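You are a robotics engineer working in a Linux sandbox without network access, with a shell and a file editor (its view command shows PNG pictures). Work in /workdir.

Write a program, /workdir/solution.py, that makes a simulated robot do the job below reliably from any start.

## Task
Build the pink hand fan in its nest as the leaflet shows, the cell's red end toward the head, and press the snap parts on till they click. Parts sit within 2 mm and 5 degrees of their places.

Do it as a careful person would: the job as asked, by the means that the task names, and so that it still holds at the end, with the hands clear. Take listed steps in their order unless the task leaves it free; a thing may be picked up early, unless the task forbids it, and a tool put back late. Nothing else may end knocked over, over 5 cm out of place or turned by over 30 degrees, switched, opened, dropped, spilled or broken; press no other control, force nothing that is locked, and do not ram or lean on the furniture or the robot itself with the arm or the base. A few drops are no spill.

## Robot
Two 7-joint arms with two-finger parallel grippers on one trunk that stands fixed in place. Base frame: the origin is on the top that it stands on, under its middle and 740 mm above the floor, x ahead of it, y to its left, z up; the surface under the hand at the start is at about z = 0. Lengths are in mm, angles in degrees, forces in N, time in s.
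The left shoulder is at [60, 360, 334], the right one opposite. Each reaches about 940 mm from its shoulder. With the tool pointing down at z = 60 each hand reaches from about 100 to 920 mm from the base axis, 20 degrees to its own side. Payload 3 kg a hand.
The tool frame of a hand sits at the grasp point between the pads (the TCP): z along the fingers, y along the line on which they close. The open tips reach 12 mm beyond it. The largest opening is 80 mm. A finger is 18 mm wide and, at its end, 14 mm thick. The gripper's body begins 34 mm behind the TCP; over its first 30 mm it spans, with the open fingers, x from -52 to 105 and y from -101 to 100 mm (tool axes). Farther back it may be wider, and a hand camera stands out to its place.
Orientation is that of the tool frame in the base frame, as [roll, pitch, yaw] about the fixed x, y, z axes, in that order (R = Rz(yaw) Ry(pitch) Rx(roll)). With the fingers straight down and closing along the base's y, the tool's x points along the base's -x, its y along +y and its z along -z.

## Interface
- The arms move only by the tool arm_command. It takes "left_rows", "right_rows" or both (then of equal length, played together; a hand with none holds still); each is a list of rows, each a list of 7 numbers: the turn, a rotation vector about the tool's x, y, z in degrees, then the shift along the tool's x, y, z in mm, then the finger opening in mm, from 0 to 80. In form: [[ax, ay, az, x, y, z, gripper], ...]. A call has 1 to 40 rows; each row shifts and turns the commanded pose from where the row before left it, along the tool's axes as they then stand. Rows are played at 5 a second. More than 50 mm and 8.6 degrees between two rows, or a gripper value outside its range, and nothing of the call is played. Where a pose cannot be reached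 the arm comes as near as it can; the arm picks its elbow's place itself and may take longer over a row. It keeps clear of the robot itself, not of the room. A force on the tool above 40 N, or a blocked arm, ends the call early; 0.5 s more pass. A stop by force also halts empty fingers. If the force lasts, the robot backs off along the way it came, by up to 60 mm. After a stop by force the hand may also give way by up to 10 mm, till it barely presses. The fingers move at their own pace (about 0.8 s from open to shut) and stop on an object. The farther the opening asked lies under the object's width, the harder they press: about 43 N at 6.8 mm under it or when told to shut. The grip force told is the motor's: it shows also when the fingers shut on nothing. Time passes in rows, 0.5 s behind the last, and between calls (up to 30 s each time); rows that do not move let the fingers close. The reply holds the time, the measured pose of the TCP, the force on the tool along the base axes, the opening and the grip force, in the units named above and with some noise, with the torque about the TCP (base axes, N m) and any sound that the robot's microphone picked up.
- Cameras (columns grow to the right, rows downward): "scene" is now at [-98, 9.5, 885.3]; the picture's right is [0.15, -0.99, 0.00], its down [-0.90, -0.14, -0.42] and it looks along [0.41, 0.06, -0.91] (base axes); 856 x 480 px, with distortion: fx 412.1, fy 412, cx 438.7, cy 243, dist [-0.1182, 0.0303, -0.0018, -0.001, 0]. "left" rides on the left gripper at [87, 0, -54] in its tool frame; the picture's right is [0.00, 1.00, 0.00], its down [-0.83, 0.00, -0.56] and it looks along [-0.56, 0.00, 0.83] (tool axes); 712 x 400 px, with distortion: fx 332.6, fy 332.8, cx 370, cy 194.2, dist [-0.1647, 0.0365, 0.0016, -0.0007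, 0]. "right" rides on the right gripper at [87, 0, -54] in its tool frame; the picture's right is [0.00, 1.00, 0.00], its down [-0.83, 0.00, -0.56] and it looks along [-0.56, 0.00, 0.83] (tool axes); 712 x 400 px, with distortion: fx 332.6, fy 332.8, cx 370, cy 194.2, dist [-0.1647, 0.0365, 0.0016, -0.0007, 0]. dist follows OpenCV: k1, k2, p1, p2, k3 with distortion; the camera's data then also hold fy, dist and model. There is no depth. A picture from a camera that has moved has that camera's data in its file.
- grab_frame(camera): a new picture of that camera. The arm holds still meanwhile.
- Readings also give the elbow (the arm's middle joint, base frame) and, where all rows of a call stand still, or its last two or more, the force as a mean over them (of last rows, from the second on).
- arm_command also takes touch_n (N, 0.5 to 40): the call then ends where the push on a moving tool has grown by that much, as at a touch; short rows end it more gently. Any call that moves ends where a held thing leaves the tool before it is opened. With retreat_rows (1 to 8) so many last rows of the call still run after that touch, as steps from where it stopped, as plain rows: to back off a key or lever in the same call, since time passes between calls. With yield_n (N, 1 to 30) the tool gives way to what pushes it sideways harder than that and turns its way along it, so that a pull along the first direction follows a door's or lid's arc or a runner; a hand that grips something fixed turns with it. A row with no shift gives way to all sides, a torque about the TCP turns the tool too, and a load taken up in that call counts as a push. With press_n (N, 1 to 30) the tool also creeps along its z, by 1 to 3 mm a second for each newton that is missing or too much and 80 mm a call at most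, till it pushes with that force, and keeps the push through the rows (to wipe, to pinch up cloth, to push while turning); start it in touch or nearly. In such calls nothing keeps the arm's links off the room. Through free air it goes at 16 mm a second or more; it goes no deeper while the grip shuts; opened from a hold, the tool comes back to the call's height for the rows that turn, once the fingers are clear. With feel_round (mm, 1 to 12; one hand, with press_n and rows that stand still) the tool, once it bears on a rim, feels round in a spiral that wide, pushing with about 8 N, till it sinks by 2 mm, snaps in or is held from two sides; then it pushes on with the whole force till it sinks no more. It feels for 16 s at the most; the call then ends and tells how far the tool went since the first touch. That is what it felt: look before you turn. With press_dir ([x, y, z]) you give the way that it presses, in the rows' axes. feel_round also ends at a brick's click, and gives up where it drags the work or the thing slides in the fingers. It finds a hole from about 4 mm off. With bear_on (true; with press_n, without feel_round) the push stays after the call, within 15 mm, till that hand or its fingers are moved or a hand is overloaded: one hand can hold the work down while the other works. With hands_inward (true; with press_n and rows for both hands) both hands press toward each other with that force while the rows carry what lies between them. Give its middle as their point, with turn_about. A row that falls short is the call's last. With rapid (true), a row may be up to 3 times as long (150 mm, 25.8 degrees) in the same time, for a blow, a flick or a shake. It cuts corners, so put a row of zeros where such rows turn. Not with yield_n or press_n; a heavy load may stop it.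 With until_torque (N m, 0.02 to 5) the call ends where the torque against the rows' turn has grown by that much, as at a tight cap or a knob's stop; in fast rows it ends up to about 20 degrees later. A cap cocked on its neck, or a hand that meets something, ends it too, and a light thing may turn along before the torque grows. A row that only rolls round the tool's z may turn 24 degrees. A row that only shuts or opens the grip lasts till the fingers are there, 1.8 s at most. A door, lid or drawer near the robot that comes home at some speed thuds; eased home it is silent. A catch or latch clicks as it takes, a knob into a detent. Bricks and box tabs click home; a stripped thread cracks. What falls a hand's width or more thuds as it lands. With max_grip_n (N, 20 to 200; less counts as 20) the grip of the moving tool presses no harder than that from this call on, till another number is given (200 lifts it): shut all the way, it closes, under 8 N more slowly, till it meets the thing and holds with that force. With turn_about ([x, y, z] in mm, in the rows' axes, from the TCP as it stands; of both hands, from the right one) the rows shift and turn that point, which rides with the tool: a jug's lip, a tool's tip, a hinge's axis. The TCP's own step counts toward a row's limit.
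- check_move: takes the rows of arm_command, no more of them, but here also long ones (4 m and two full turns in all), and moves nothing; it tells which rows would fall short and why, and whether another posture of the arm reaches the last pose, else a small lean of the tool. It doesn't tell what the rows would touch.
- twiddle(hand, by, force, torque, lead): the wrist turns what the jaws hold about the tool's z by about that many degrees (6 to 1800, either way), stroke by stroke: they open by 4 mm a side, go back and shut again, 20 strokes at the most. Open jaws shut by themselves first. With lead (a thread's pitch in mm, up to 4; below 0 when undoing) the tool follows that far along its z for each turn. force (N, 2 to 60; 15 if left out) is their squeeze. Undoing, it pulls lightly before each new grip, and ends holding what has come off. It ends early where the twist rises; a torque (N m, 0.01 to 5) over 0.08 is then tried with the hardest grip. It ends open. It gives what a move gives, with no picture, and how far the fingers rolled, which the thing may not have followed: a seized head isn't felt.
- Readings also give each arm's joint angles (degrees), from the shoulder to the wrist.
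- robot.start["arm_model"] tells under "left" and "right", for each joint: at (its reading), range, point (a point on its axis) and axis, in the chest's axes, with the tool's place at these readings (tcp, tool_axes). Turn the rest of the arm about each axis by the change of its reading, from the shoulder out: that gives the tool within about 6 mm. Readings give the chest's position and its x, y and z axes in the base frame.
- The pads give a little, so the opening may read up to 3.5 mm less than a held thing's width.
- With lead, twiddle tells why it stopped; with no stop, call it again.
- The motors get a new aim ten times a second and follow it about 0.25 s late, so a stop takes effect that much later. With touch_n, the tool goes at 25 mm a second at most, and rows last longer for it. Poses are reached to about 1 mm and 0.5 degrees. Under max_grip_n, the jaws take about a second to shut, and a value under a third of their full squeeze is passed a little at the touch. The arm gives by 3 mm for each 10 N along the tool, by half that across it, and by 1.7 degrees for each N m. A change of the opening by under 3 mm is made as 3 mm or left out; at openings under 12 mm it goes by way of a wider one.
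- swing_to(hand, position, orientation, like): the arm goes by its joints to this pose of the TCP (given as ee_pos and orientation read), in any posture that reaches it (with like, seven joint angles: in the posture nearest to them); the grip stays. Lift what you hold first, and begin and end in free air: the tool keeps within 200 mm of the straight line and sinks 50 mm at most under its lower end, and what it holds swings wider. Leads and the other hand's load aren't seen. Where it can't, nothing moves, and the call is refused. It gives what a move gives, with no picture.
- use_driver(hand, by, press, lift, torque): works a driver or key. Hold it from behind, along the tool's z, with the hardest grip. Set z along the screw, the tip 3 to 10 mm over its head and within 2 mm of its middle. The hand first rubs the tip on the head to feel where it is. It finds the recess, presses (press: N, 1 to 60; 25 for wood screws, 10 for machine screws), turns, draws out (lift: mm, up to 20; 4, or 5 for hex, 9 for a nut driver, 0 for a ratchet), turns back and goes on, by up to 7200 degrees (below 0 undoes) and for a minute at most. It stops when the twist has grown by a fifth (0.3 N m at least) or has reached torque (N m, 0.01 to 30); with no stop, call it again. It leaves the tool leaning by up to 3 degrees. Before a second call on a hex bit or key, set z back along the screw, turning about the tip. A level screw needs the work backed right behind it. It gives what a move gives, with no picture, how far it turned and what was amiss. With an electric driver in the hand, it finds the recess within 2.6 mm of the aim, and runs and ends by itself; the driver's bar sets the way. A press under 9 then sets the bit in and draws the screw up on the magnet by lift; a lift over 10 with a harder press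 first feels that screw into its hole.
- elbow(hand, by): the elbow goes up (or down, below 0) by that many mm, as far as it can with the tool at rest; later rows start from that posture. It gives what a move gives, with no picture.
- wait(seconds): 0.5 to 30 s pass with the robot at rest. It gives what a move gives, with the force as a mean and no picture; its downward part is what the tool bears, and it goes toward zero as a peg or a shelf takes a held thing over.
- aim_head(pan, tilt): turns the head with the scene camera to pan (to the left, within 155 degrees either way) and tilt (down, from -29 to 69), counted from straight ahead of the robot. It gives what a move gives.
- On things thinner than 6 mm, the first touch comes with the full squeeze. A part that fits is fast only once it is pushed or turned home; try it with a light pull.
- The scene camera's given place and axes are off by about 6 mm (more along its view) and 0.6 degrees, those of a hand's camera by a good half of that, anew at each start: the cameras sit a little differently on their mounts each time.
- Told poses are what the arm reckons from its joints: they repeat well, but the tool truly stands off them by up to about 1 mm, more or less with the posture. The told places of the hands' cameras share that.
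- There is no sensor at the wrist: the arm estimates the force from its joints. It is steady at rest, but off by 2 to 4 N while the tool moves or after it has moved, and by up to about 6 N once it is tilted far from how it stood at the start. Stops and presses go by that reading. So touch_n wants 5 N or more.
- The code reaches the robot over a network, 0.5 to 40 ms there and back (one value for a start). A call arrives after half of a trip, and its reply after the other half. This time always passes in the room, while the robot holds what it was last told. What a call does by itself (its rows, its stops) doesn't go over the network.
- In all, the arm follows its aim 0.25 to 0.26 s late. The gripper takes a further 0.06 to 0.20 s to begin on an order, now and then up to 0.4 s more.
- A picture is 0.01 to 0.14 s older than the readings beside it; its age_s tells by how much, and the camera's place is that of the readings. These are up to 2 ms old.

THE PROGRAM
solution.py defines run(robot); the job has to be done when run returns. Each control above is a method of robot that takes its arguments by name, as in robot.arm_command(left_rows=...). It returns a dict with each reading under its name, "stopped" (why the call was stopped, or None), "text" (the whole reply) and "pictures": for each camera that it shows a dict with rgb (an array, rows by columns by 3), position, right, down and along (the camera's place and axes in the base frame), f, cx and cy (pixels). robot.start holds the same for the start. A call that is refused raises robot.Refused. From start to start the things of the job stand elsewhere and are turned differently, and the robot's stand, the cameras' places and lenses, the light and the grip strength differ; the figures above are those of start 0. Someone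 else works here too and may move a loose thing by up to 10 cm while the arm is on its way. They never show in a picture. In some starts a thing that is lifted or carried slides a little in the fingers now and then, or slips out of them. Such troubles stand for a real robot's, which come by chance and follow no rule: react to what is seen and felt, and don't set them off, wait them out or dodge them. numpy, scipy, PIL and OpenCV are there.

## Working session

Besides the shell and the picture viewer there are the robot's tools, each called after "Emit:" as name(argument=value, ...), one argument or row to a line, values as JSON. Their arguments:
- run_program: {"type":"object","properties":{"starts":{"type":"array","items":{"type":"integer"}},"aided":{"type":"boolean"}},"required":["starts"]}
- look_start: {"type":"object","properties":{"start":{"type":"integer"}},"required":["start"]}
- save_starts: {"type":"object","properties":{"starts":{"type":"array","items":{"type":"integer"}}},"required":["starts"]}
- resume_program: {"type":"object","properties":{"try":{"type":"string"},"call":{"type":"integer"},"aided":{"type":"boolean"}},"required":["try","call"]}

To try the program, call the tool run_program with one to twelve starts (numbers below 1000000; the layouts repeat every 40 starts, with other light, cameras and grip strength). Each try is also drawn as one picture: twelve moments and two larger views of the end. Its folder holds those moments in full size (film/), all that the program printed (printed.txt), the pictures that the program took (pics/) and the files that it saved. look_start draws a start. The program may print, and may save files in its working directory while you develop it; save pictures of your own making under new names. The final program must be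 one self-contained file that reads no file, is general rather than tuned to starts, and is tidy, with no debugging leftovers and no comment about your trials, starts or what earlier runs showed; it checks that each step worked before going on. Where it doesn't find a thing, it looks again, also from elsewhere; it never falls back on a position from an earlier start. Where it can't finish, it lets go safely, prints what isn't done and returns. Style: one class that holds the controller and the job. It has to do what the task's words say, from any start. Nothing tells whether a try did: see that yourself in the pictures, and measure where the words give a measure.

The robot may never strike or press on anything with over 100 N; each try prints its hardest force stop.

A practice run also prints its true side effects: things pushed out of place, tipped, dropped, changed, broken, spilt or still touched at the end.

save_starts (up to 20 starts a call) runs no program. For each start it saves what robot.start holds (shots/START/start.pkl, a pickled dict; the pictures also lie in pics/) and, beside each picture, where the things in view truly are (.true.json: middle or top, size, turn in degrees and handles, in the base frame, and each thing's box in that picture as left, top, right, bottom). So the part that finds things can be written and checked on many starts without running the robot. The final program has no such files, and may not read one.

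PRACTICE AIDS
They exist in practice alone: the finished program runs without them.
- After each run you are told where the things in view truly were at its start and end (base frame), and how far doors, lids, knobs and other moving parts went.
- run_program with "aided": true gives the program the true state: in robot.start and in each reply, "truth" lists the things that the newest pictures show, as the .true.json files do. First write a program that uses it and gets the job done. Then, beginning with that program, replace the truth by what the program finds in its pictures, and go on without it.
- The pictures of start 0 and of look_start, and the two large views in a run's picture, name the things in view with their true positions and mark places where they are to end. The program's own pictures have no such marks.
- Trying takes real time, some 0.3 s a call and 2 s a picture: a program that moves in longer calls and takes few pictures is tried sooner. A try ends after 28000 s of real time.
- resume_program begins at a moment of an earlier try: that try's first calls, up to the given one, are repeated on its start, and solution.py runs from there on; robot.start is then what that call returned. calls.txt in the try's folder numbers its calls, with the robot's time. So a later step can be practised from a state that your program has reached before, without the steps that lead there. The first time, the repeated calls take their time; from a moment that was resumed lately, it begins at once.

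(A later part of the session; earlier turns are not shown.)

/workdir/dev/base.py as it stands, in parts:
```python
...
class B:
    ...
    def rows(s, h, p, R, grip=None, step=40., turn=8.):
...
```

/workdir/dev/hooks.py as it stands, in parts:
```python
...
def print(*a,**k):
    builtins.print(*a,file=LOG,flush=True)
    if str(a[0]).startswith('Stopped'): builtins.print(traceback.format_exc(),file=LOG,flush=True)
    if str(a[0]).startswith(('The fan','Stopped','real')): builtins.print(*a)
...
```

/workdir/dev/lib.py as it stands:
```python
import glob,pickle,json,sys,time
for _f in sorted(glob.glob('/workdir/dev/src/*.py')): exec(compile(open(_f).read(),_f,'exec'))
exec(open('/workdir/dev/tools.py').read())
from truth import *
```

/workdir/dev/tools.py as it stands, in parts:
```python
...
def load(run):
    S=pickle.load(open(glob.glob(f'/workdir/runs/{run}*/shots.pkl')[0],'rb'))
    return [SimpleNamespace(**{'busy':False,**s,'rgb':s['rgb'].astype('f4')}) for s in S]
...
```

Emit:
run_program(
  starts=[2000,2001,2002,2003,2004,2005,2006,2007,2008,2009,2010,2011],
)

```text
start 2000: the program ran to its end; ended at 580 s after 461 calls; force stops 0; side effects: none; picture: runs/044_start2000/film.png
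truly, at the start (base frame, mm): fan back shell middle [221.0, 248.0, 10.0], turned -90.0 degrees; small fan motor middle [367.0, -139.0, 13.0], turned 31.0 degrees; switch board middle [151.0, 32.0, 10.0], turned -8.0 degrees; motor clamp ring middle [340.0, -82.0, 5.0], turned 143.0 degrees; six-bladed rotor middle [338.0, -265.0, 7.0], turned 21.0 degrees; front guard middle [406.0, 361.0, 16.0], turned -105.0 degrees; guard badge middle [140.0, -240.0, 5.0], turned 80.0 degrees; rechargeable cell middle [262.0, -23.0, 9.0], turned 106.0 degrees; handle shell middle [277.0, 399.0, 9.0], turned -19.0 degrees; push button middle [208.0, -196.0, 5.0], turned -66.0 degrees; hand fan leaflet middle [560.0, 47.0, 133.0], turned -89.0 degrees; cell rest middle [238.0, -85.0, 9.0], turned -90.0 degrees
truly, at the end (base frame, mm): fan back shell middle [304.0, 80.0, 20.0], turned -90.0 degrees; switch board middle [292.0, 80.0, 34.0], turned -90.0 degrees; motor clamp ring middle [364.0, 80.0, 24.0], turned 162.0 degrees; six-bladed rotor middle [364.0, 80.0, 37.0], turned 92.0 degrees; front guard middle [364.0, 80.0, 40.0], turned -145.0 degrees; guard badge middle [364.0, 80.0, 53.0], turned -166.0 degrees; rechargeable cell middle [238.0, 80.0, 24.0], turned 90.0 degrees; handle shell middle [255.0, 80.0, 29.0], turned -90.0 degrees; push button middle [296.0, 80.0, 43.0], turned 174.0 degrees
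The fan is built.

start 2001: the program ran to its end; ended at 742 s after 488 calls; force stops 0; side effects: none; picture: runs/044_start2001/film.png
truly, at the start (base frame, mm): fan back shell middle [292.0, 597.0, 10.0], turned 92.0 degrees; small fan motor middle [201.0, 20.0, 13.0], turned 104.0 degrees; switch board middle [189.0, 495.0, 10.0], turned -96.0 degrees; motor clamp ring middle [413.0, 218.0, 5.0], turned 90.0 degrees; six-bladed rotor middle [386.0, 119.0, 7.0], turned -103.0 degrees; front guard middle [422.0, 842.0, 16.0], turned -20.0 degrees; guard badge middle [58.0, 188.0, 5.0], turned -56.0 degrees; rechargeable cell middle [436.0, 282.0, 9.0], turned 45.0 degrees; handle shell middle [156.0, 733.0, 9.0], turned -35.0 degrees; push button middle [160.0, 157.0, 5.0], turned -120.0 degrees; unfinished fan middle [381.0, -63.0, 34.0], turned -93.0 degrees; unfinished fan middle [466.0, -148.0, 34.0], turned -87.0 degrees; hand fan leaflet middle [594.0, 402.0, 133.0], turned -89.0 degrees; cell rest middle [288.0, 265.0, 9.0], turned -90.0 degrees; unfinished fan middle [466.0, -228.0, 34.0], turned -92.0 degrees; unfinished fan middle [291.0, -149.0, 34.0], turned -85.0 degrees
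truly, at the end (base frame, mm): fan back shell middle [354.0, 430.0, 20.0], turned -90.0 degrees; switch board middle [342.0, 430.0, 34.0], turned -89.0 degrees; motor clamp ring middle [414.0, 430.0, 24.0], turned 131.0 degrees; six-bladed rotor middle [414.0, 430.0, 37.0], turned -31.0 degrees; front guard middle [414.0, 430.0, 40.0], turned -80.0 degrees; guard badge middle [414.0, 430.0, 53.0], turned 149.0 degrees; handle shell middle [305.0, 430.0, 29.0], turned -90.0 degrees; push button middle [346.0, 430.0, 43.0], turned -39.0 degrees
The fan is built.

start 2002: the program ran to its end; ended at 514 s after 416 calls; force stops 1, the hardest at 40 N; side effects: none; picture: runs/044_start2002/film.png
truly, at the start (base frame, mm): fan back shell middle [349.0, 194.0, 10.0], turned 86.0 degrees; small fan motor middle [406.0, -166.0, 13.0], turned -104.0 degrees; switch board middle [423.0, -291.0, 10.0], turned 19.0 degrees; motor clamp ring middle [465.0, -138.0, 5.0], turned 31.0 degrees; six-bladed rotor middle [242.0, -289.0, 7.0], turned -57.0 degrees; front guard middle [234.0, 328.0, 16.0], turned 68.0 degrees; guard badge middle [174.0, -123.0, 5.0], turned 18.0 degrees; rechargeable cell middle [331.0, -30.0, 19.0], turned 167.0 degrees; handle shell middle [554.0, 366.0, 9.0], turned -55.0 degrees; push button middle [475.0, -237.0, 5.0], turned 84.0 degrees; hand fan leaflet middle [619.0, 21.0, 133.0], turned -91.0 degrees; unfinished fan middle [381.0, -463.0, 34.0], turned -93.0 degrees; unfinished fan middle [466.0, -547.0, 34.0], turned -87.0 degrees; unfinished fan middle [466.0, -628.0, 34.0], turned -92.0 degrees; cell rest middle [288.0, -135.0, 9.0], turned -90.0 degrees; unfinished fan middle [291.0, -549.0, 34.0],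 turned -85.0 degrees
truly, at the end (base frame, mm): fan back shell middle [353.0, 30.0, 20.0], turned -90.0 degrees; six-bladed rotor middle [413.0, 30.0, 37.0], turned 30.0 degrees; front guard middle [413.0, 30.0, 40.0], turned -92.0 degrees; guard badge middle [413.0, 30.0, 53.0], turned 98.0 degrees; rechargeable cell middle [287.0, 30.0, 24.0], turned -90.0 degrees; handle shell middle [304.0, 30.0, 29.0], turned -90.0 degrees; push button middle [345.0, 30.0, 43.0], turned 64.0 degrees
The fan is built.

start 2003: the program ran to its end; ended at 538 s after 436 calls; force stops 0; side effects: none; picture: runs/044_start2003/film.png
truly, at the start (base frame, mm): fan back shell middle [366.0, 215.0, 10.0], turned -85.0 degrees; small fan motor middle [104.0, -220.0, 13.0], turned -98.0 degrees; switch board middle [257.0, -257.0, 10.0], turned -152.0 degrees; motor clamp ring middle [423.0, -330.0, 5.0], turned 14.0 degrees; six-bladed rotor middle [294.0, -320.0, 7.0], turned -110.0 degrees; front guard middle [538.0, 393.0, 16.0], turned -160.0 degrees; guard badge middle [407.0, -227.0, 5.0], turned 151.0 degrees; rechargeable cell middle [396.0, 26.0, 19.0], turned -65.0 degrees; handle shell middle [361.0, 375.0, 9.0], turned -18.0 degrees; hand fan leaflet middle [610.0, 54.0, 133.0], turned -88.0 degrees; unfinished fan middle [381.0, -463.0, 34.0], turned -93.0 degrees; unfinished fan middle [466.0, -548.0, 34.0], turned -87.0 degrees; cell rest middle [288.0, -135.0, 9.0], turned -90.0 degrees
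truly, at the end (base frame, mm): fan back shell middle [354.0, 30.0, 20.0], turned -90.0 degrees; switch board middle [342.0, 30.0, 34.0], turned -90.0 degrees; six-bladed rotor middle [413.0, 30.0, 37.0], turned -29.0 degrees; front guard middle [414.0, 30.0, 40.0], turned 160.0 degrees; guard badge middle [414.0, 30.0, 53.0], turned 171.0 degrees; rechargeable cell middle [288.0, 30.0, 24.0], turned -90.0 degrees; handle shell middle [305.0, 30.0, 29.0], turned -90.0 degrees; push button middle [346.0, 30.0, 43.0], turned -15.0 degrees
The fan is built.

start 2004: the program ran to its end; ended at 704 s after 511 calls; force stops 0; side effects: none; picture: runs/044_start2004/film.png
truly, at the start (base frame, mm): fan back shell middle [267.0, 193.0, 10.0], turned -97.0 degrees; small fan motor middle [184.0, -254.0, 13.0], turned -90.0 degrees; switch board middle [368.0, -349.0, 16.0], turned -122.0 degrees; motor clamp ring middle [47.0, -85.0, 5.0], turned 50.0 degrees; six-bladed rotor middle [321.0, -243.0, 7.0], turned 18.0 degrees; front guard middle [505.0, 345.0, 16.0], turned -177.0 degrees; guard badge middle [259.0, -343.0, 5.0], turned -112.0 degrees; rechargeable cell middle [343.0, -100.0, 9.0], turned 178.0 degrees; handle shell middle [44.0, 191.0, 9.0], turned -49.0 degrees; push button middle [352.0, -344.0, 5.0], turned -14.0 degrees; hand fan leaflet middle [519.0, 30.0, 133.0], turned -90.0 degrees; unfinished fan middle [366.0, -547.0, 34.0], turned -87.0 degrees; unfinished fan middle [281.0, -463.0, 34.0], turned -93.0 degrees; unfinished fan middle [366.0, -628.0, 34.0], turned -92.0 degrees; unfinished fan middle [191.0, -549.0, 34.0], turned -85.0 degrees; unfinished fan middle [191.0, -622.0, 34.0], turned -94.0 degrees
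truly, at the end (base frame, mm): fan back shell middle [254.0, 30.0, 20.0], turned -90.0 degrees; switch board middle [242.0, 31.0, 34.0], turned -89.0 degrees; six-bladed rotor middle [314.0, 30.0, 37.0], turned 94.0 degrees; front guard middle [314.0, 30.0, 40.0], turned -117.0 degrees; guard badge middle [314.0, 30.0, 53.0], turned 8.0 degrees; rechargeable cell middle [188.0, 30.0, 25.0], turned 89.0 degrees; handle shell middle [205.0, 30.0, 29.0], turned -90.0 degrees; push button middle [246.0, 31.0, 43.0], turned -76.0 degrees
The fan is built.

start 2005: the program ran to its end; ended at 579 s after 449 calls; force stops 0; side effects: none; picture: runs/044_start2005/film.png
truly, at the start (base frame, mm): fan back shell middle [255.0, 537.0, 10.0], turned -85.0 degrees; small fan motor middle [379.0, 152.0, 13.0], turned 159.0 degrees; switch board middle [346.0, 64.0, 10.0], turned 50.0 degrees; motor clamp ring middle [463.0, 161.0, 5.0], turned -54.0 degrees; six-bladed rotor middle [407.0, -30.0, 7.0], turned -5.0 degrees; front guard middle [377.0, 731.0, 16.0], turned 35.0 degrees; guard badge middle [115.0, 90.0, 5.0], turned -126.0 degrees; rechargeable cell middle [124.0, 6.0, 9.0], turned 99.0 degrees; handle shell middle [472.0, 603.0, 9.0], turned 99.0 degrees; push button middle [423.0, 235.0, 5.0], turned 5.0 degrees; hand fan leaflet middle [627.0, 330.0, 133.0], turned -90.0 degrees; unfinished fan middle [381.0, -163.0, 34.0], turned -93.0 degrees; unfinished fan middle [466.0, -247.0, 34.0], turned -87.0 degrees; cell rest middle [288.0, 165.0, 9.0], turned -90.0 degrees
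truly, at the end (base frame, mm): fan back shell middle [353.0, 330.0, 20.0], turned -90.0 degrees; six-bladed rotor middle [412.0, 330.0, 37.0], turned 30.0 degrees; front guard middle [413.0, 330.0, 40.0], turned -5.0 degrees; guard badge middle [413.0, 330.0, 53.0], turned 34.0 degrees; rechargeable cell middle [287.0, 330.0, 24.0], turned -89.0 degrees; handle shell middle [304.0, 330.0, 29.0], turned -90.0 degrees; push button middle [346.0, 331.0, 43.0], turned -76.0 degrees
The fan is built.

start 2006: the program ran to its end; ended at 596 s after 461 calls; force stops 1, the hardest at 40 N; side effects: none; picture: runs/044_start2006/film.png
truly, at the start (base frame, mm): fan back shell middle [244.0, 68.0, 10.0], turned -63.0 degrees; small fan motor middle [97.0, -104.0, 13.0], turned -176.0 degrees; switch board middle [286.0, -319.0, 10.0], turned 119.0 degrees; motor clamp ring middle [391.0, -281.0, 5.0], turned 158.0 degrees; six-bladed rotor middle [322.0, -397.0, 7.0], turned -91.0 degrees; front guard middle [345.0, 330.0, 16.0], turned 65.0 degrees; guard badge middle [536.0, -385.0, 5.0], turned -79.0 degrees; handle shell middle [284.0, 209.0, 9.0], turned -89.0 degrees; push button middle [89.0, -238.0, 5.0], turned 168.0 degrees; hand fan leaflet middle [550.0, -62.0, 133.0], turned -89.0 degrees; unfinished fan middle [331.0, -563.0, 34.0], turned -93.0 degrees; unfinished fan middle [416.0, -647.0, 34.0], turned -87.0 degrees; unfinished fan middle [416.0, -728.0, 34.0], turned -92.0 degrees; unfinished fan middle [241.0, -649.0, 34.0], turned -85.0 degrees; cell rest middle [238.0, -235.0, 9.0], turned -90.0 degrees; unfinished fan middle [241.0, -722.0, 34.0], turned -94.0 degrees
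truly, at the end (base frame, mm): fan back shell middle [304.0, -70.0, 20.0], turned -90.0 degrees; switch board middle [292.0, -71.0, 34.0], turned -91.0 degrees; motor clamp ring middle [364.0, -71.0, 24.0], turned 158.0 degrees; six-bladed rotor middle [364.0, -71.0, 37.0], turned 149.0 degrees; front guard middle [364.0, -71.0, 40.0], turned 6.0 degrees; guard badge middle [364.0, -71.0, 53.0], turned -120.0 degrees; handle shell middle [255.0, -70.0, 29.0], turned -90.0 degrees; push button middle [296.0, -71.0, 43.0], turned -35.0 degrees
The fan is built.

start 2007: the program ran to its end; ended at 544 s after 446 calls; force stops 0; side effects: none; picture: runs/044_start2007/film.png
truly, at the start (base frame, mm): fan back shell middle [371.0, 79.0, 10.0], turned -98.0 degrees; small fan motor middle [441.0, -237.0, 13.0], turned 75.0 degrees; switch board middle [269.0, -375.0, 10.0], turned 132.0 degrees; motor clamp ring middle [404.0, -169.0, 5.0], turned -153.0 degrees; six-bladed rotor middle [363.0, -359.0, 7.0], turned 86.0 degrees; front guard middle [422.0, 219.0, 16.0], turned 175.0 degrees; guard badge middle [309.0, -456.0, 5.0], turned -163.0 degrees; rechargeable cell middle [422.0, -70.0, 19.0], turned 22.0 degrees; handle shell middle [140.0, 211.0, 9.0], turned 100.0 degrees; push button middle [478.0, -175.0, 5.0], turned -63.0 degrees; hand fan leaflet middle [623.0, -60.0, 133.0], turned -90.0 degrees; unfinished fan middle [381.0, -563.0, 34.0], turned -93.0 degrees; unfinished fan middle [466.0, -648.0, 34.0], turned -87.0 degrees; unfinished fan middle [291.0, -649.0, 34.0], turned -85.0 degrees; unfinished fan middle [466.0, -728.0, 34.0], turned -92.0 degrees; unfinished fan middle [291.0, -722.0, 34.0], turned -94.0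 degrees
truly, at the end (base frame, mm): fan back shell middle [354.0, -71.0, 20.0], turned -90.0 degrees; motor clamp ring middle [414.0, -71.0, 24.0], turned 127.0 degrees; six-bladed rotor middle [413.0, -71.0, 37.0], turned 149.0 degrees; front guard middle [414.0, -71.0, 40.0], turned 152.0 degrees; guard badge middle [414.0, -71.0, 53.0], turned 57.0 degrees; rechargeable cell middle [288.0, -70.0, 24.0], turned -90.0 degrees; handle shell middle [305.0, -70.0, 29.0], turned -90.0 degrees; push button middle [346.0, -70.0, 43.0], turned -40.0 degrees
The fan is built.

start 2008: the program ran to its end; ended at 629 s after 491 calls; force stops 0; side effects: none; picture: runs/044_start2008/film.png
truly, at the start (base frame, mm): fan back shell middle [328.0, 114.0, 10.0], turned -102.0 degrees; small fan motor middle [380.0, -349.0, 13.0], turned 98.0 degrees; switch board middle [452.0, -212.0, 10.0], turned -141.0 degrees; motor clamp ring middle [149.0, -139.0, 5.0], turned 32.0 degrees; six-bladed rotor middle [492.0, -431.0, 7.0], turned 73.0 degrees; front guard middle [517.0, 267.0, 16.0], turned -135.0 degrees; guard badge middle [178.0, -234.0, 5.0], turned 38.0 degrees; rechargeable cell middle [474.0, -119.0, 19.0], turned 167.0 degrees; handle shell middle [221.0, 279.0, 9.0], turned -156.0 degrees; push button middle [383.0, -215.0, 5.0], turned -61.0 degrees; hand fan leaflet middle [627.0, -70.0, 133.0], turned -90.0 degrees; unfinished fan middle [381.0, -563.0, 34.0], turned -93.0 degrees; cell rest middle [288.0, -235.0, 9.0], turned -90.0 degrees; unfinished fan middle [466.0, -647.0, 34.0], turned -87.0 degrees; unfinished fan middle [291.0, -649.0, 34.0], turned -85.0 degrees; unfinished fan middle [466.0, -728.0, 34.0],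 turned -92.0 degrees
truly, at the end (base frame, mm): fan back shell middle [354.0, -70.0, 20.0], turned -90.0 degrees; switch board middle [342.0, -70.0, 34.0], turned -90.0 degrees; motor clamp ring middle [414.0, -70.0, 24.0], turned 112.0 degrees; six-bladed rotor middle [414.0, -70.0, 37.0], turned 91.0 degrees; front guard middle [414.0, -70.0, 40.0], turned -115.0 degrees; guard badge middle [414.0, -70.0, 53.0], turned 139.0 degrees; rechargeable cell middle [288.0, -70.0, 24.0], turned -90.0 degrees; handle shell middle [305.0, -70.0, 29.0], turned -90.0 degrees; push button middle [346.0, -70.0, 43.0], turned -21.0 degrees
The fan is built.

start 2009: the program ran to its end; ended at 521 s after 412 calls; force stops 0; side effects: none; picture: runs/044_start2009/film.png
truly, at the start (base frame, mm): fan back shell middle [361.0, 213.0, 10.0], turned -102.0 degrees; small fan motor middle [412.0, -299.0, 13.0], turned 78.0 degrees; switch board middle [217.0, -228.0, 10.0], turned 97.0 degrees; motor clamp ring middle [425.0, -78.0, 5.0], turned 73.0 degrees; six-bladed rotor middle [550.0, -281.0, 7.0], turned 82.0 degrees; front guard middle [466.0, 361.0, 16.0], turned -76.0 degrees; guard badge middle [137.0, -80.0, 5.0], turned 129.0 degrees; rechargeable cell middle [290.0, -384.0, 9.0], turned -91.0 degrees; handle shell middle [261.0, 352.0, 9.0], turned -124.0 degrees; push button middle [191.0, 84.0, 5.0], turned 25.0 degrees; hand fan leaflet middle [627.0, 30.0, 133.0], turned -90.0 degrees; unfinished fan middle [381.0, -463.0, 34.0], turned -93.0 degrees; unfinished fan middle [466.0, -548.0, 34.0], turned -87.0 degrees
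truly, at the end (base frame, mm): fan back shell middle [354.0, 30.0, 20.0], turned -90.0 degrees; six-bladed rotor middle [413.0, 30.0, 37.0], turned 153.0 degrees; front guard middle [414.0, 30.0, 40.0], turned -76.0 degrees; guard badge middle [414.0, 30.0, 53.0], turned 129.0 degrees; rechargeable cell middle [288.0, 30.0, 24.0], turned -90.0 degrees; handle shell middle [305.0, 30.0, 29.0], turned -90.0 degrees; push button middle [346.0, 30.0, 43.0], turned -15.0 degrees
The fan is built.

start 2010: the program ran to its end; ended at 575 s after 459 calls; force stops 0; side effects: none; picture: runs/044_start2010/film.png
truly, at the start (base frame, mm): fan back shell middle [307.0, 236.0, 10.0], turned -82.0 degrees; small fan motor middle [357.0, -206.0, 13.0], turned -144.0 degrees; switch board middle [307.0, -262.0, 10.0], turned -88.0 degrees; motor clamp ring middle [392.0, -24.0, 5.0], turned -104.0 degrees; six-bladed rotor middle [42.0, -204.0, 7.0], turned -46.0 degrees; front guard middle [373.0, 409.0, 16.0], turned -30.0 degrees; guard badge middle [113.0, 25.0, 5.0], turned -159.0 degrees; rechargeable cell middle [361.0, -86.0, 9.0], turned -43.0 degrees; handle shell middle [27.0, 206.0, 9.0], turned 10.0 degrees; push button middle [381.0, -279.0, 5.0], turned 60.0 degrees; hand fan leaflet middle [556.0, 70.0, 133.0], turned -88.0 degrees; unfinished fan middle [331.0, -413.0, 34.0], turned -93.0 degrees; cell rest middle [238.0, -85.0, 9.0], turned -90.0 degrees; unfinished fan middle [416.0, -497.0, 34.0], turned -87.0 degrees
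truly, at the end (base frame, mm): fan back shell middle [304.0, 81.0, 20.0], turned -90.0 degrees; switch board middle [292.0, 81.0, 34.0], turned -90.0 degrees; six-bladed rotor middle [363.0, 81.0, 37.0], turned 28.0 degrees; front guard middle [364.0, 81.0, 40.0], turned -50.0 degrees; guard badge middle [364.0, 81.0, 53.0], turned -53.0 degrees; rechargeable cell middle [238.0, 81.0, 24.0], turned -90.0 degrees; handle shell middle [255.0, 81.0, 29.0], turned -90.0 degrees; push button middle [296.0, 81.0, 43.0], turned 120.0 degrees
The fan is built.

start 2011: the program ran to its end; ended at 604 s after 480 calls; force stops 0; side effects: none; picture: runs/044_start2011/film.png
truly, at the start (base frame, mm): fan back shell middle [373.0, 203.0, 10.0], turned -93.0 degrees; small fan motor middle [383.0, -315.0, 13.0], turned 179.0 degrees; switch board middle [350.0, -260.0, 10.0], turned 112.0 degrees; motor clamp ring middle [340.0, -230.0, 5.0], turned -40.0 degrees; six-bladed rotor middle [125.0, -150.0, 7.0], turned 29.0 degrees; front guard middle [456.0, 390.0, 16.0], turned -167.0 degrees; guard badge middle [217.0, -302.0, 5.0], turned 60.0 degrees; rechargeable cell middle [346.0, -10.0, 19.0], turned -162.0 degrees; handle shell middle [308.0, 384.0, 9.0], turned -175.0 degrees; push button middle [485.0, -213.0, 5.0], turned -158.0 degrees; hand fan leaflet middle [613.0, 29.0, 133.0], turned -92.0 degrees; unfinished fan middle [381.0, -463.0, 34.0], turned -93.0 degrees; cell rest middle [288.0, -135.0, 9.0], turned -90.0 degrees; unfinished fan middle [466.0, -548.0, 34.0], turned -87.0 degrees
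truly, at the end (base frame, mm): fan back shell middle [353.0, 30.0, 20.0], turned -90.0 degrees; switch board middle [341.0, 30.0, 34.0], turned -90.0 degrees; six-bladed rotor middle [413.0, 30.0, 37.0], turned 92.0 degrees; front guard middle [413.0, 30.0, 40.0], turned 133.0 degrees; guard badge middle [413.0, 30.0, 53.0], turned -160.0 degrees; rechargeable cell middle [287.0, 30.0, 25.0], turned -91.0 degrees; handle shell middle [304.0, 30.0, 29.0], turned -90.0 degrees; push button middle [345.0, 30.0, 43.0], turned -171.0 degrees
The fan is built.
```

```bash
cd /workdir; mkdir -p keep/src_044; cp dev/src/*.py keep/src_044/; cp solution.py keep/solution_044.py; ls runs/044_start2000 runs/044_start2000/film | head -50; for s in runs/044_start*; do echo $s; cat $s/printed.txt; done; cat dev/t_stem.py | head -50
```

```text
runs/044_start2000:
calls.txt
film
film.png
pics
printed.txt
solution.py

runs/044_start2000/film:
00_0s.png
01_26s.png
02_52s.png
03_87s.png
04_114s.png
05_146s.png
06_180s.png
07_226s.png
08_280s.png
09_389s.png
10_488s.png
11_580s.png
runs/044_start2000
The fan is built.
runs/044_start2001
The fan is built.
runs/044_start2002
The fan is built.
runs/044_start2003
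The fan is built.
runs/044_start2004
The fan is built.
runs/044_start2005
The fan is built.
runs/044_start2006
The fan is built.
runs/044_start2007
The fan is built.
runs/044_start2008
The fan is built.
runs/044_start2009
The fan is built.
runs/044_start2010
The fan is built.
runs/044_start2011
The fan is built.
"""t_stem.py RUNS: offset of the switch's stem (after the cover) and of the button (at the end) from their places"""
from lib import *
import re,multiprocessing as mp
STEM=[prism(circle(3),29.5,32.8,'light','top sides')]
def one(f):
    log=open(f.replace('shots.pkl','log.txt')).read()
    if 'The fan is built' not in log: return
    S=[SimpleNamespace(**s) for s in pickle.load(open(f,'rb'))]; out=[]
    for tag,model in (('over push button',posed(shift(-68),STEM)),('final',posed(PARTS['push button'].seat,MODELS['push button']))):
        L=[s for s in S if s.tag==tag]
        if not L: out.append(np.zeros(2)); continue
        v=L[-1]; v.rgb=v.rgb.astype('f4'); b=FanBuilder.__new__(FanBuilder); b.built=v.built; b.nest_for=v.nest_for; b.fan=v.fan
        if v.held: v.covers=v.covers+posed(inv(v.mount)@v.held['pose'],MODELS[v.held['name']])
        p=b.fit_fan(v)
        cov=fit_pose([v],posed(PARTS['handle shell'].seat,MODELS['handle shell'][:1]),p,[1,1,.02,.01,.01,.5],(4,2.5,2.5))
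        st=fit_pose([v],model,cov.pose,[2,2,.02,.01,.01,.01],(6,4,2.5,2.5)); out.append((inv(cov.pose)@st.pose)[:2,3])
    return f.split('/')[3][9:],*out
if __name__=='__main__':
    F=sorted(sum((glob.glob(f'/workdir/runs/{r}_start*/shots.pkl') for r in sys.argv[1:]),[]))
    R=[r for r in mp.Pool(2).map(one,F,1) if r]; np.set_printoptions(precision=1)
    print([r[0] for r in R])
    for k,n in ((1,'stem'),(2,'button')): print(n,'x',np.array([r[k][0] for r in R]),'y',np.array([r[k][1] for r in R]))
```

View /workdir/runs/044_start2001/film.png

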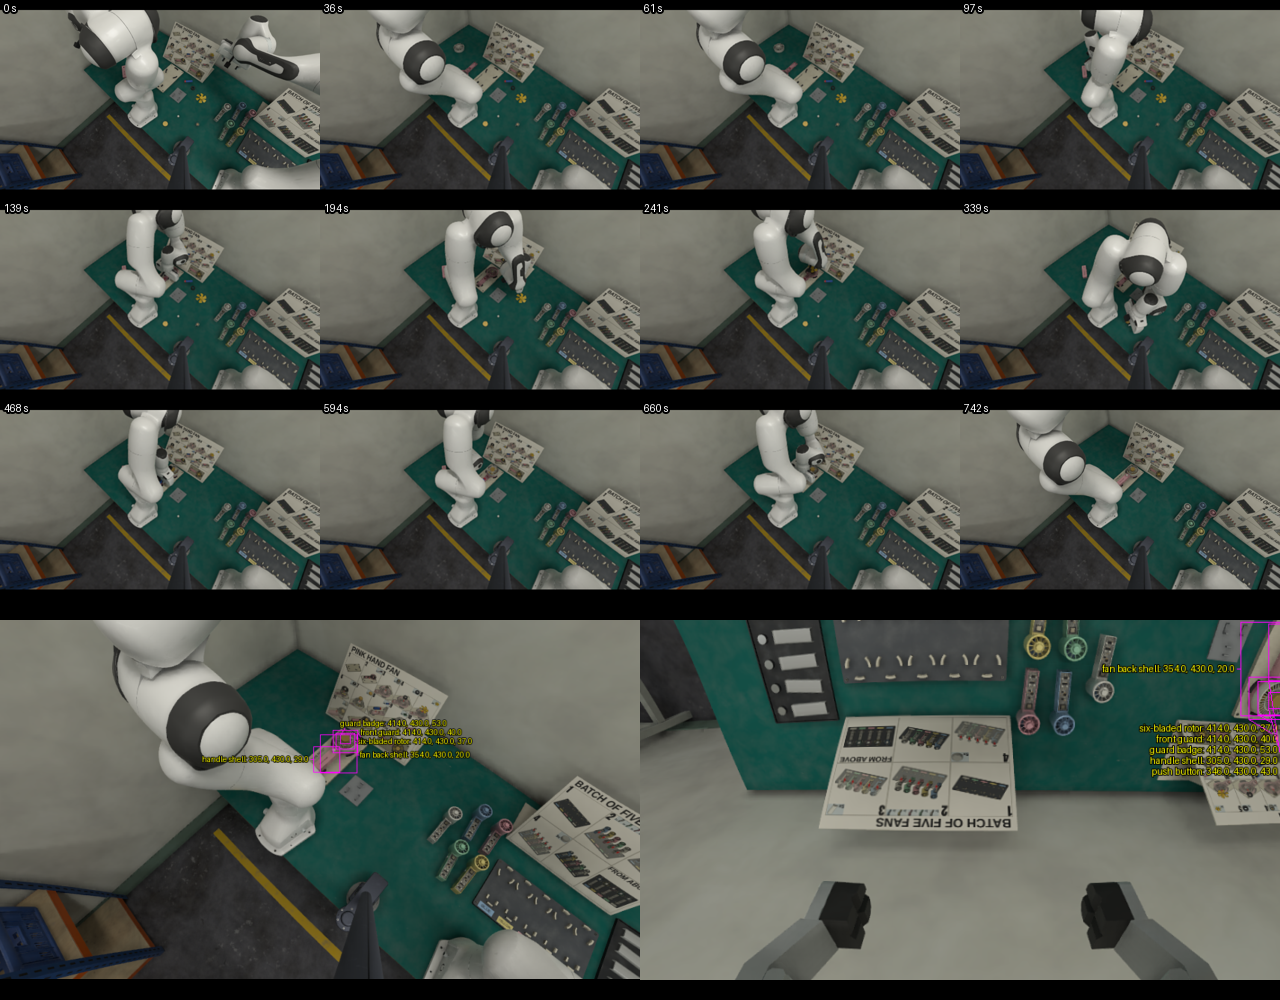

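```bash
cd /workdir; ls runs/044_start2000/pics | head -8; ls runs/044_start2000/pics | wc -l; f=$(ls runs/044_start2000/pics/*.json | tail -1); echo $f; cat $f; echo; tail -5 runs/044_start2000/calls.txt | cut -c1-200; sed -n 1655,1819p solution.py
```

```text
000_left.json
000_left.png
000_right.json
000_right.png
000_scene.json
000_scene.png
006_left.json
006_left.png
102
runs/044_start2000/pics/494_right.json
{"position": [208.9, 80.2, 154.3], "right": [0.0056, 1.0, 0.0051], "down": [0.8254, -0.0075, 0.5645], "along": [0.5645, 0.001, -0.8254], "f": 332.6, "cx": 370.0, "cy": 194.2, "fy": 332.8, "dist": [-0.1647, 0.0365, 0.0016, -0.0007, 0], "model": "radial", "age_s": 0.094}
455 573.7 s arm_command
456 575.1 s arm_command
457 576.7 s arm_command
458 577.6 s swing_to
459 580.2 s swing_to
                self.let_go(side, 14)
                return kept
        raise RuntimeError(f"there is no room to set the {name} down")

    # ------------------------------------------------------------ fitting the parts

    def fit_fan(self, view):
        """The pose in a hand's view of the back shell, which has some play in the nest, or of its place there."""
        fan = [body for name in self.built for body in posed(PARTS[name].seat, MODELS[name])]
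        covers, nest = [solid(body.corners) for body in fan], self.nest_for[view.camera]
        fit = fit_pose([view], NEST + posed(self.fan, covers), nest, [1.2, 1.2, 0.6, 0.02, 0.02, 0.2], (8, 5, 3, 2.5))
        nest = fit.pose if fit.share > 0.6 and fit.count > 40 else nest
        if fan:
            shell = len(MODELS["back shell"])
            blocks = posed(shift(z=-PLATE), [solid(body.corners) for body in NEST])
            fit = fit_pose([view], blocks + fan[:shell] + covers[shell:], nest @ shift(z=PLATE),
                           [0.5, 0.8, 0.02, 0.01, 0.01, 0.4], (4, 2.5, 2.5))
            self.fan = inv(nest) @ fit.pose if fit.share > 0.6 else shift(z=PLATE)
        return nest @ self.fan

    def press(self, side, limit, lowest, rest):
        """Pushes down, harder by steps, until it clicks, the push reaches a limit or the tool sinks to a height."""
        for _ in range(16):
            self.call("arm_command", **{side + "_rows": [[0, 0, 0, 0, 0, 1.2, self.opening[side]]]})
            if self.clicked or self.force(side)[2] - rest > limit or self.tool(side)[2, 3] < lowest:
                break
        slack = max(0.0, self.force(side)[2] - rest) / 3.2
        self.call("arm_command", **{side + "_rows": [[0, 0, 0, 0, 0, -slack, self.opening[side]]]})

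    def seat(self, yaw, feel):
        """Measures the held part and its seat from above and lowers the one into the other.

        Returns the tool's pose for the seated part, or None with the hand raised again.
        """
        side, name, part = self.held.side, self.held.name, PARTS[self.held.name]
        above, view = self.tool(side), self.snap(side)
        if not (self.holds() and self.held.firm and self.follow_slide(view)):
            return None
        view.covers = view.covers + posed(inv(self.mount[side]) @ self.held.pose, MODELS[name])
        fan = self.fit_fan(view)
        goal = fan @ part.seat @ shift(yaw=yaw) @ inv(self.held.pose)
        if not self.can_glide(side, goal):
            return None
        height = self.lower(side, goal, 0 if part.gentle else 3, shift(*-part.shy * fan[:3, 0]))
        if feel and part.snaps + 2 < height < part.snaps + 10 and self.holds():
            self.call("arm_command", **{side + "_rows": [[0] * 7] * 3}, press_n=8, feel_round=3)
            height = self.tool(side)[2, 3] - goal[2, 3]
        if height < part.snaps + 2 and self.holds() and self.held.firm:
            return goal
        self.glide(side, shift(z=20) @ self.tool(side), 5)
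        self.glide(side, above, 10)
        return None

    def insert(self):
        """Brings the held part to its seat, presses it home and lets go of it. Tells whether that worked."""
        side, name, part = self.held.side, self.held.name, PARTS[self.held.name]
        _, posture, yaw = self.seat_plan(side, name, self.held.pose)
        if posture is None or not self.travel(side, posture):
            return False
        self.clicked, rest, goal = False, self.force(side)[2], None
        for feel in (False, False, True):
            if goal is None and self.holds() and self.held.firm:
                goal = self.seat(yaw, feel)
        if goal is None:
            return False
        seated = goal @ self.held.pose
        if not part.gentle:
            self.press(side, 28 if part.snaps else 15, goal[2, 3] - 1.5, rest)
        self.let_go(side)
        if part.snaps and not self.clicked:
            top = pose_of(placed(seated, (0, 0, part.thumb[0] + TIP)), goal[:3, :3])
            self.set_fingers(side, part.thumb[1])
            self.lower(side, top, 1)
            self.press(side, 33, top[2, 3] - 3, rest)
            proud = self.tool(side)[2, 3] - top[2, 3]
            self.glide(side, shift(z=HOVER) @ goal, 12)
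            if not self.clicked and abs(proud) > 1:
                self.places[name] = shift(z=max(proud, 0)) @ seated
                return False
        self.built.append(name)
        return True

    def move_aside(self, name, only_if_askew=False):
        """Moves a part to a free spot of the mat and tells whether it now lies there."""
        for _ in range(5):
            grip = self.hover_over(name, False)
            if grip is None:
                return False
            if only_if_askew and tilt_of(grip.part) < 3 and grip.part[2, 3] < 2:
                return True
            if self.take(name, grip) and self.put_aside():
                return True
        return False

    def clear_the_way(self):
        """Moves the parts aside that lie on the nest, on or against other things, or too near the fan to come."""
        for name, part in PARTS.items():
            if name not in self.places:
                continue
            corners = np.concatenate([body.corners for body in posed(self.places[name], MODELS[name])]) * (1, 1, 0)
            gap = clearance(corners, 0.0, posed(self.nest @ shift(z=-5), NEST[:1])).min()
            if gap < 39 and name != "back shell" and not self.is_handy(name, {name: self.places[name]}):
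                self.move_aside(name)
            elif part.rides or gap < -4:
                self.move_aside(name, only_if_askew=True)

    def culprits(self, name):
        """The loose parts that may be in the way of one that can't be reached, or lie on one that can't be found."""
        others = [other for other in PARTS if other in self.places and other != name]
        if name not in self.places:
            return [other for other in others if PARTS[other].rides]
        apart = {other: norm((self.places[other] - self.places[name])[:2, 3]) for other in others}
        return sorted((other for other in others if apart[other] < 150), key=apart.get)

    def install(self, name):
        """Takes a part and fits it, over again where something goes amiss."""
        moved = set()
        for _ in range(9):
            grip = self.hover_over(name, True)
            if grip is None:
                other = next((other for other in self.culprits(name) if other not in moved), None)
                if other is None:
                    amiss = "can't be reached" if name in self.places else "was not found"
                    raise RuntimeError(f"the {name} {amiss}")
                moved.add(other)
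                self.move_aside(other)
            elif self.take(name, grip) and grip.direct and self.insert():
                return
            if self.holds():
                self.put_aside()
        raise RuntimeError(f"the {name} would not go into its place")

    def build(self):
        """Does the whole job. Where it can't, it says what is left and sets down what it holds."""
        try:
            self.get_bearings()
            for side in SIDES:
                self.rise(side)
            for side in SIDES:
                self.calibrate(side)
            self.survey()
            self.clear_the_way()
            for name in PARTS:
                self.install(name)
            print("The fan is built.")
        except Exception as trouble:
            print(f"Stopped: {trouble}. Not fitted: {', '.join(name for name in PARTS if name not in self.built)}.")
        self.stand_clear()

    def stand_clear(self):
        """Lets go of a held part, on a free spot or else on whatever lies below the hand, and parks the arms."""
        with suppress(Exception):
            if self.holds():
                self.put_aside()
        if self.holds():
            side = self.held.side
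            self.glide(side, shift(z=-self.tool(side)[2, 3]) @ self.tool(side), 4, touch_n=7)
            self.let_go(side)
        for side in SIDES:
            with suppress(RuntimeError):
                self.park(side)


def run(robot):
    FanBuilder(robot).build()
```

```bash
cd /workdir; cat > dev/verify.py <<'E'
"""verify.py RUN [STARTS]: crops of the fan from the hand pictures taken over the nest (one row a start)"""
import glob,json,sys,cv2,numpy as np,os
run=sys.argv[1]; rows=[]
for d in sorted(glob.glob(f'/workdir/runs/{run}_start*')):
    st=d.split('start')[1]
    if sys.argv[2:] and st not in sys.argv[2:]: continue
    P=[(f,json.load(open(f))) for f in sorted(glob.glob(d+'/pics/*.json')) if 'scene' not in f]
    # the last picture is taken over the button's seat
    last=P[-1][1]; p=np.array(last['position']); a=np.array(last['along']); dn=np.array(last['down'])
    tcp=p+87*-(0.562*-a-0.827*dn)*-1 if False else None
    z=0.827*a-0.562*dn; x=-0.562*a-0.827*dn; tcp=p-86.6*x+53.6*z
    near=[]
    for f,c in P:
        p=np.array(c['position']); a=np.array(c['along']); dn=np.array(c['down']); t=p-86.6*(-0.562*a-0.827*dn)+53.6*(0.827*a-0.562*dn)
        if abs(t[1]-tcp[1])<25 and -75<t[0]-tcp[0]<85 and t[2]<125: near.append((f,c,t))
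    def top(f,c,zz):
        xs,ys=np.meshgrid(np.arange(-105,110,.7)+tcp[0],-np.arange(-42,42,.7)+tcp[1])
        q=np.stack([xs,ys,zz+0*xs],-1)-c['position']; q=q@np.array([c['right'],c['down'],c['along']]).T
        K=np.array([[c['f'],0,c['cx']],[0,c['fy'],c['cy']],[0,0,1]])
        uv=cv2.projectPoints(q.reshape(-1,3),np.zeros(3),np.zeros(3),K,np.array(c['dist'],float))[0].reshape(*xs.shape,2).astype('f4')
        uv[(q[...,2]<10)|(np.hypot(q[...,0],q[...,1])>1.5*q[...,2])]=-9
        return cv2.remap(cv2.imread(f[:-5]+'.png'),uv,None,cv2.INTER_CUBIC)
    heads=[n for n in near if n[2][0]-tcp[0]>45]
    after=[n for n in near if n[0]>heads[-1][0]]
    k=max(i for i,n in enumerate(after) if n[2][0]-tcp[0]<-50 and i<len(after)-2)
    board=after[k+1]; cover=[n for n in after[k+2:] if -58<n[2][0]-tcp[0]<-15]
    pick=[heads[2] if len(heads)>2 else heads[0],board,(cover or after)[-1],after[-1]]
    row=np.hstack([top(f,c,zz) for (f,c,t),zz in zip(pick,(30,30,32,38))])
    row=np.clip(row*(130/np.percentile(row,75)),0,255).astype('u1')
    cv2.putText(row,st,(2,14),0,.5,(0,255,255),1); rows.append(row)
cv2.imwrite(f'/tmp/verify_{run}.png',np.vstack(rows)); print(np.vstack(rows).shape)
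E
python dev/verify.py 044
```

```text
(1452, 1232, 3)
```

View /tmp/verify_044.png

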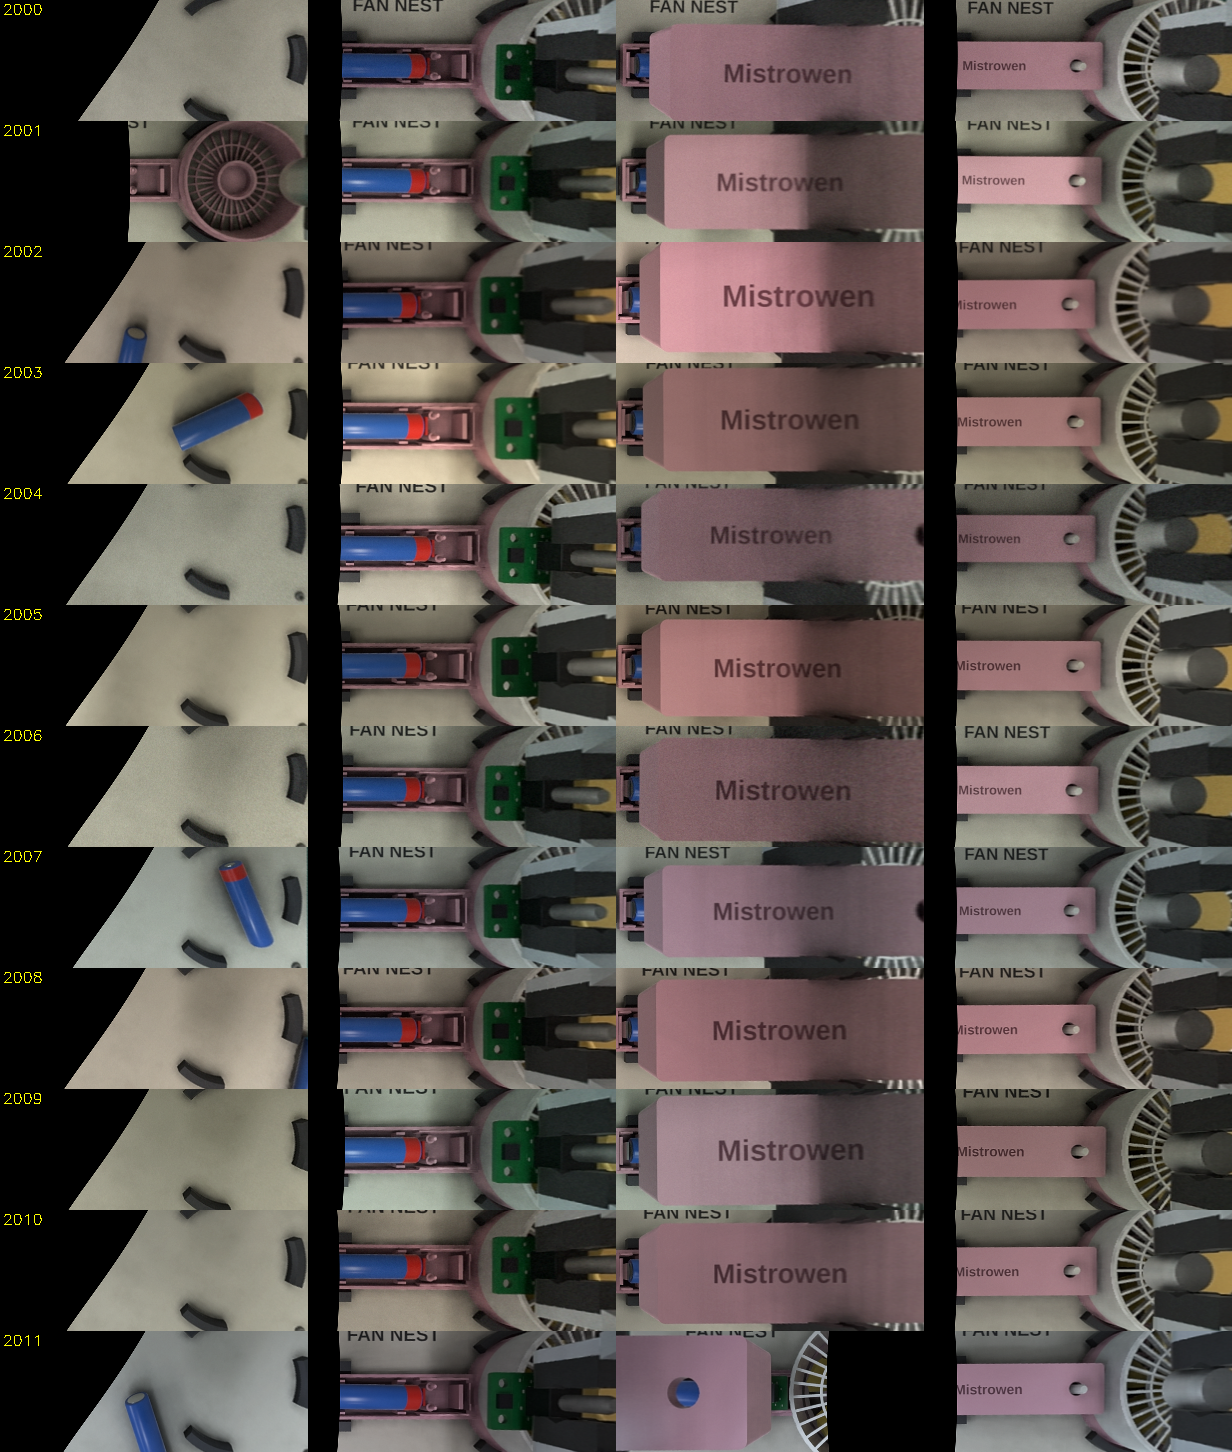

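```bash
cd /workdir; python - <<'E'
s=open('dev/verify.py').read()
s=s.replace("pick=[heads[2] if len(heads)>2 else heads[0],board,(cover or after)[-1],after[-1]]","pick=[heads[-4],heads[-3],heads[-2],board,after[-1]]").replace("(30,30,32,38)","(35,32,40,30,38)").replace(",.7)",",.85)")
open('dev/verify.py','w').write(s)
E
python dev/verify.py 044; cmp solution.py runs/044_start2000/solution.py && echo same
```

```text
(1188, 1265, 3)
same
```

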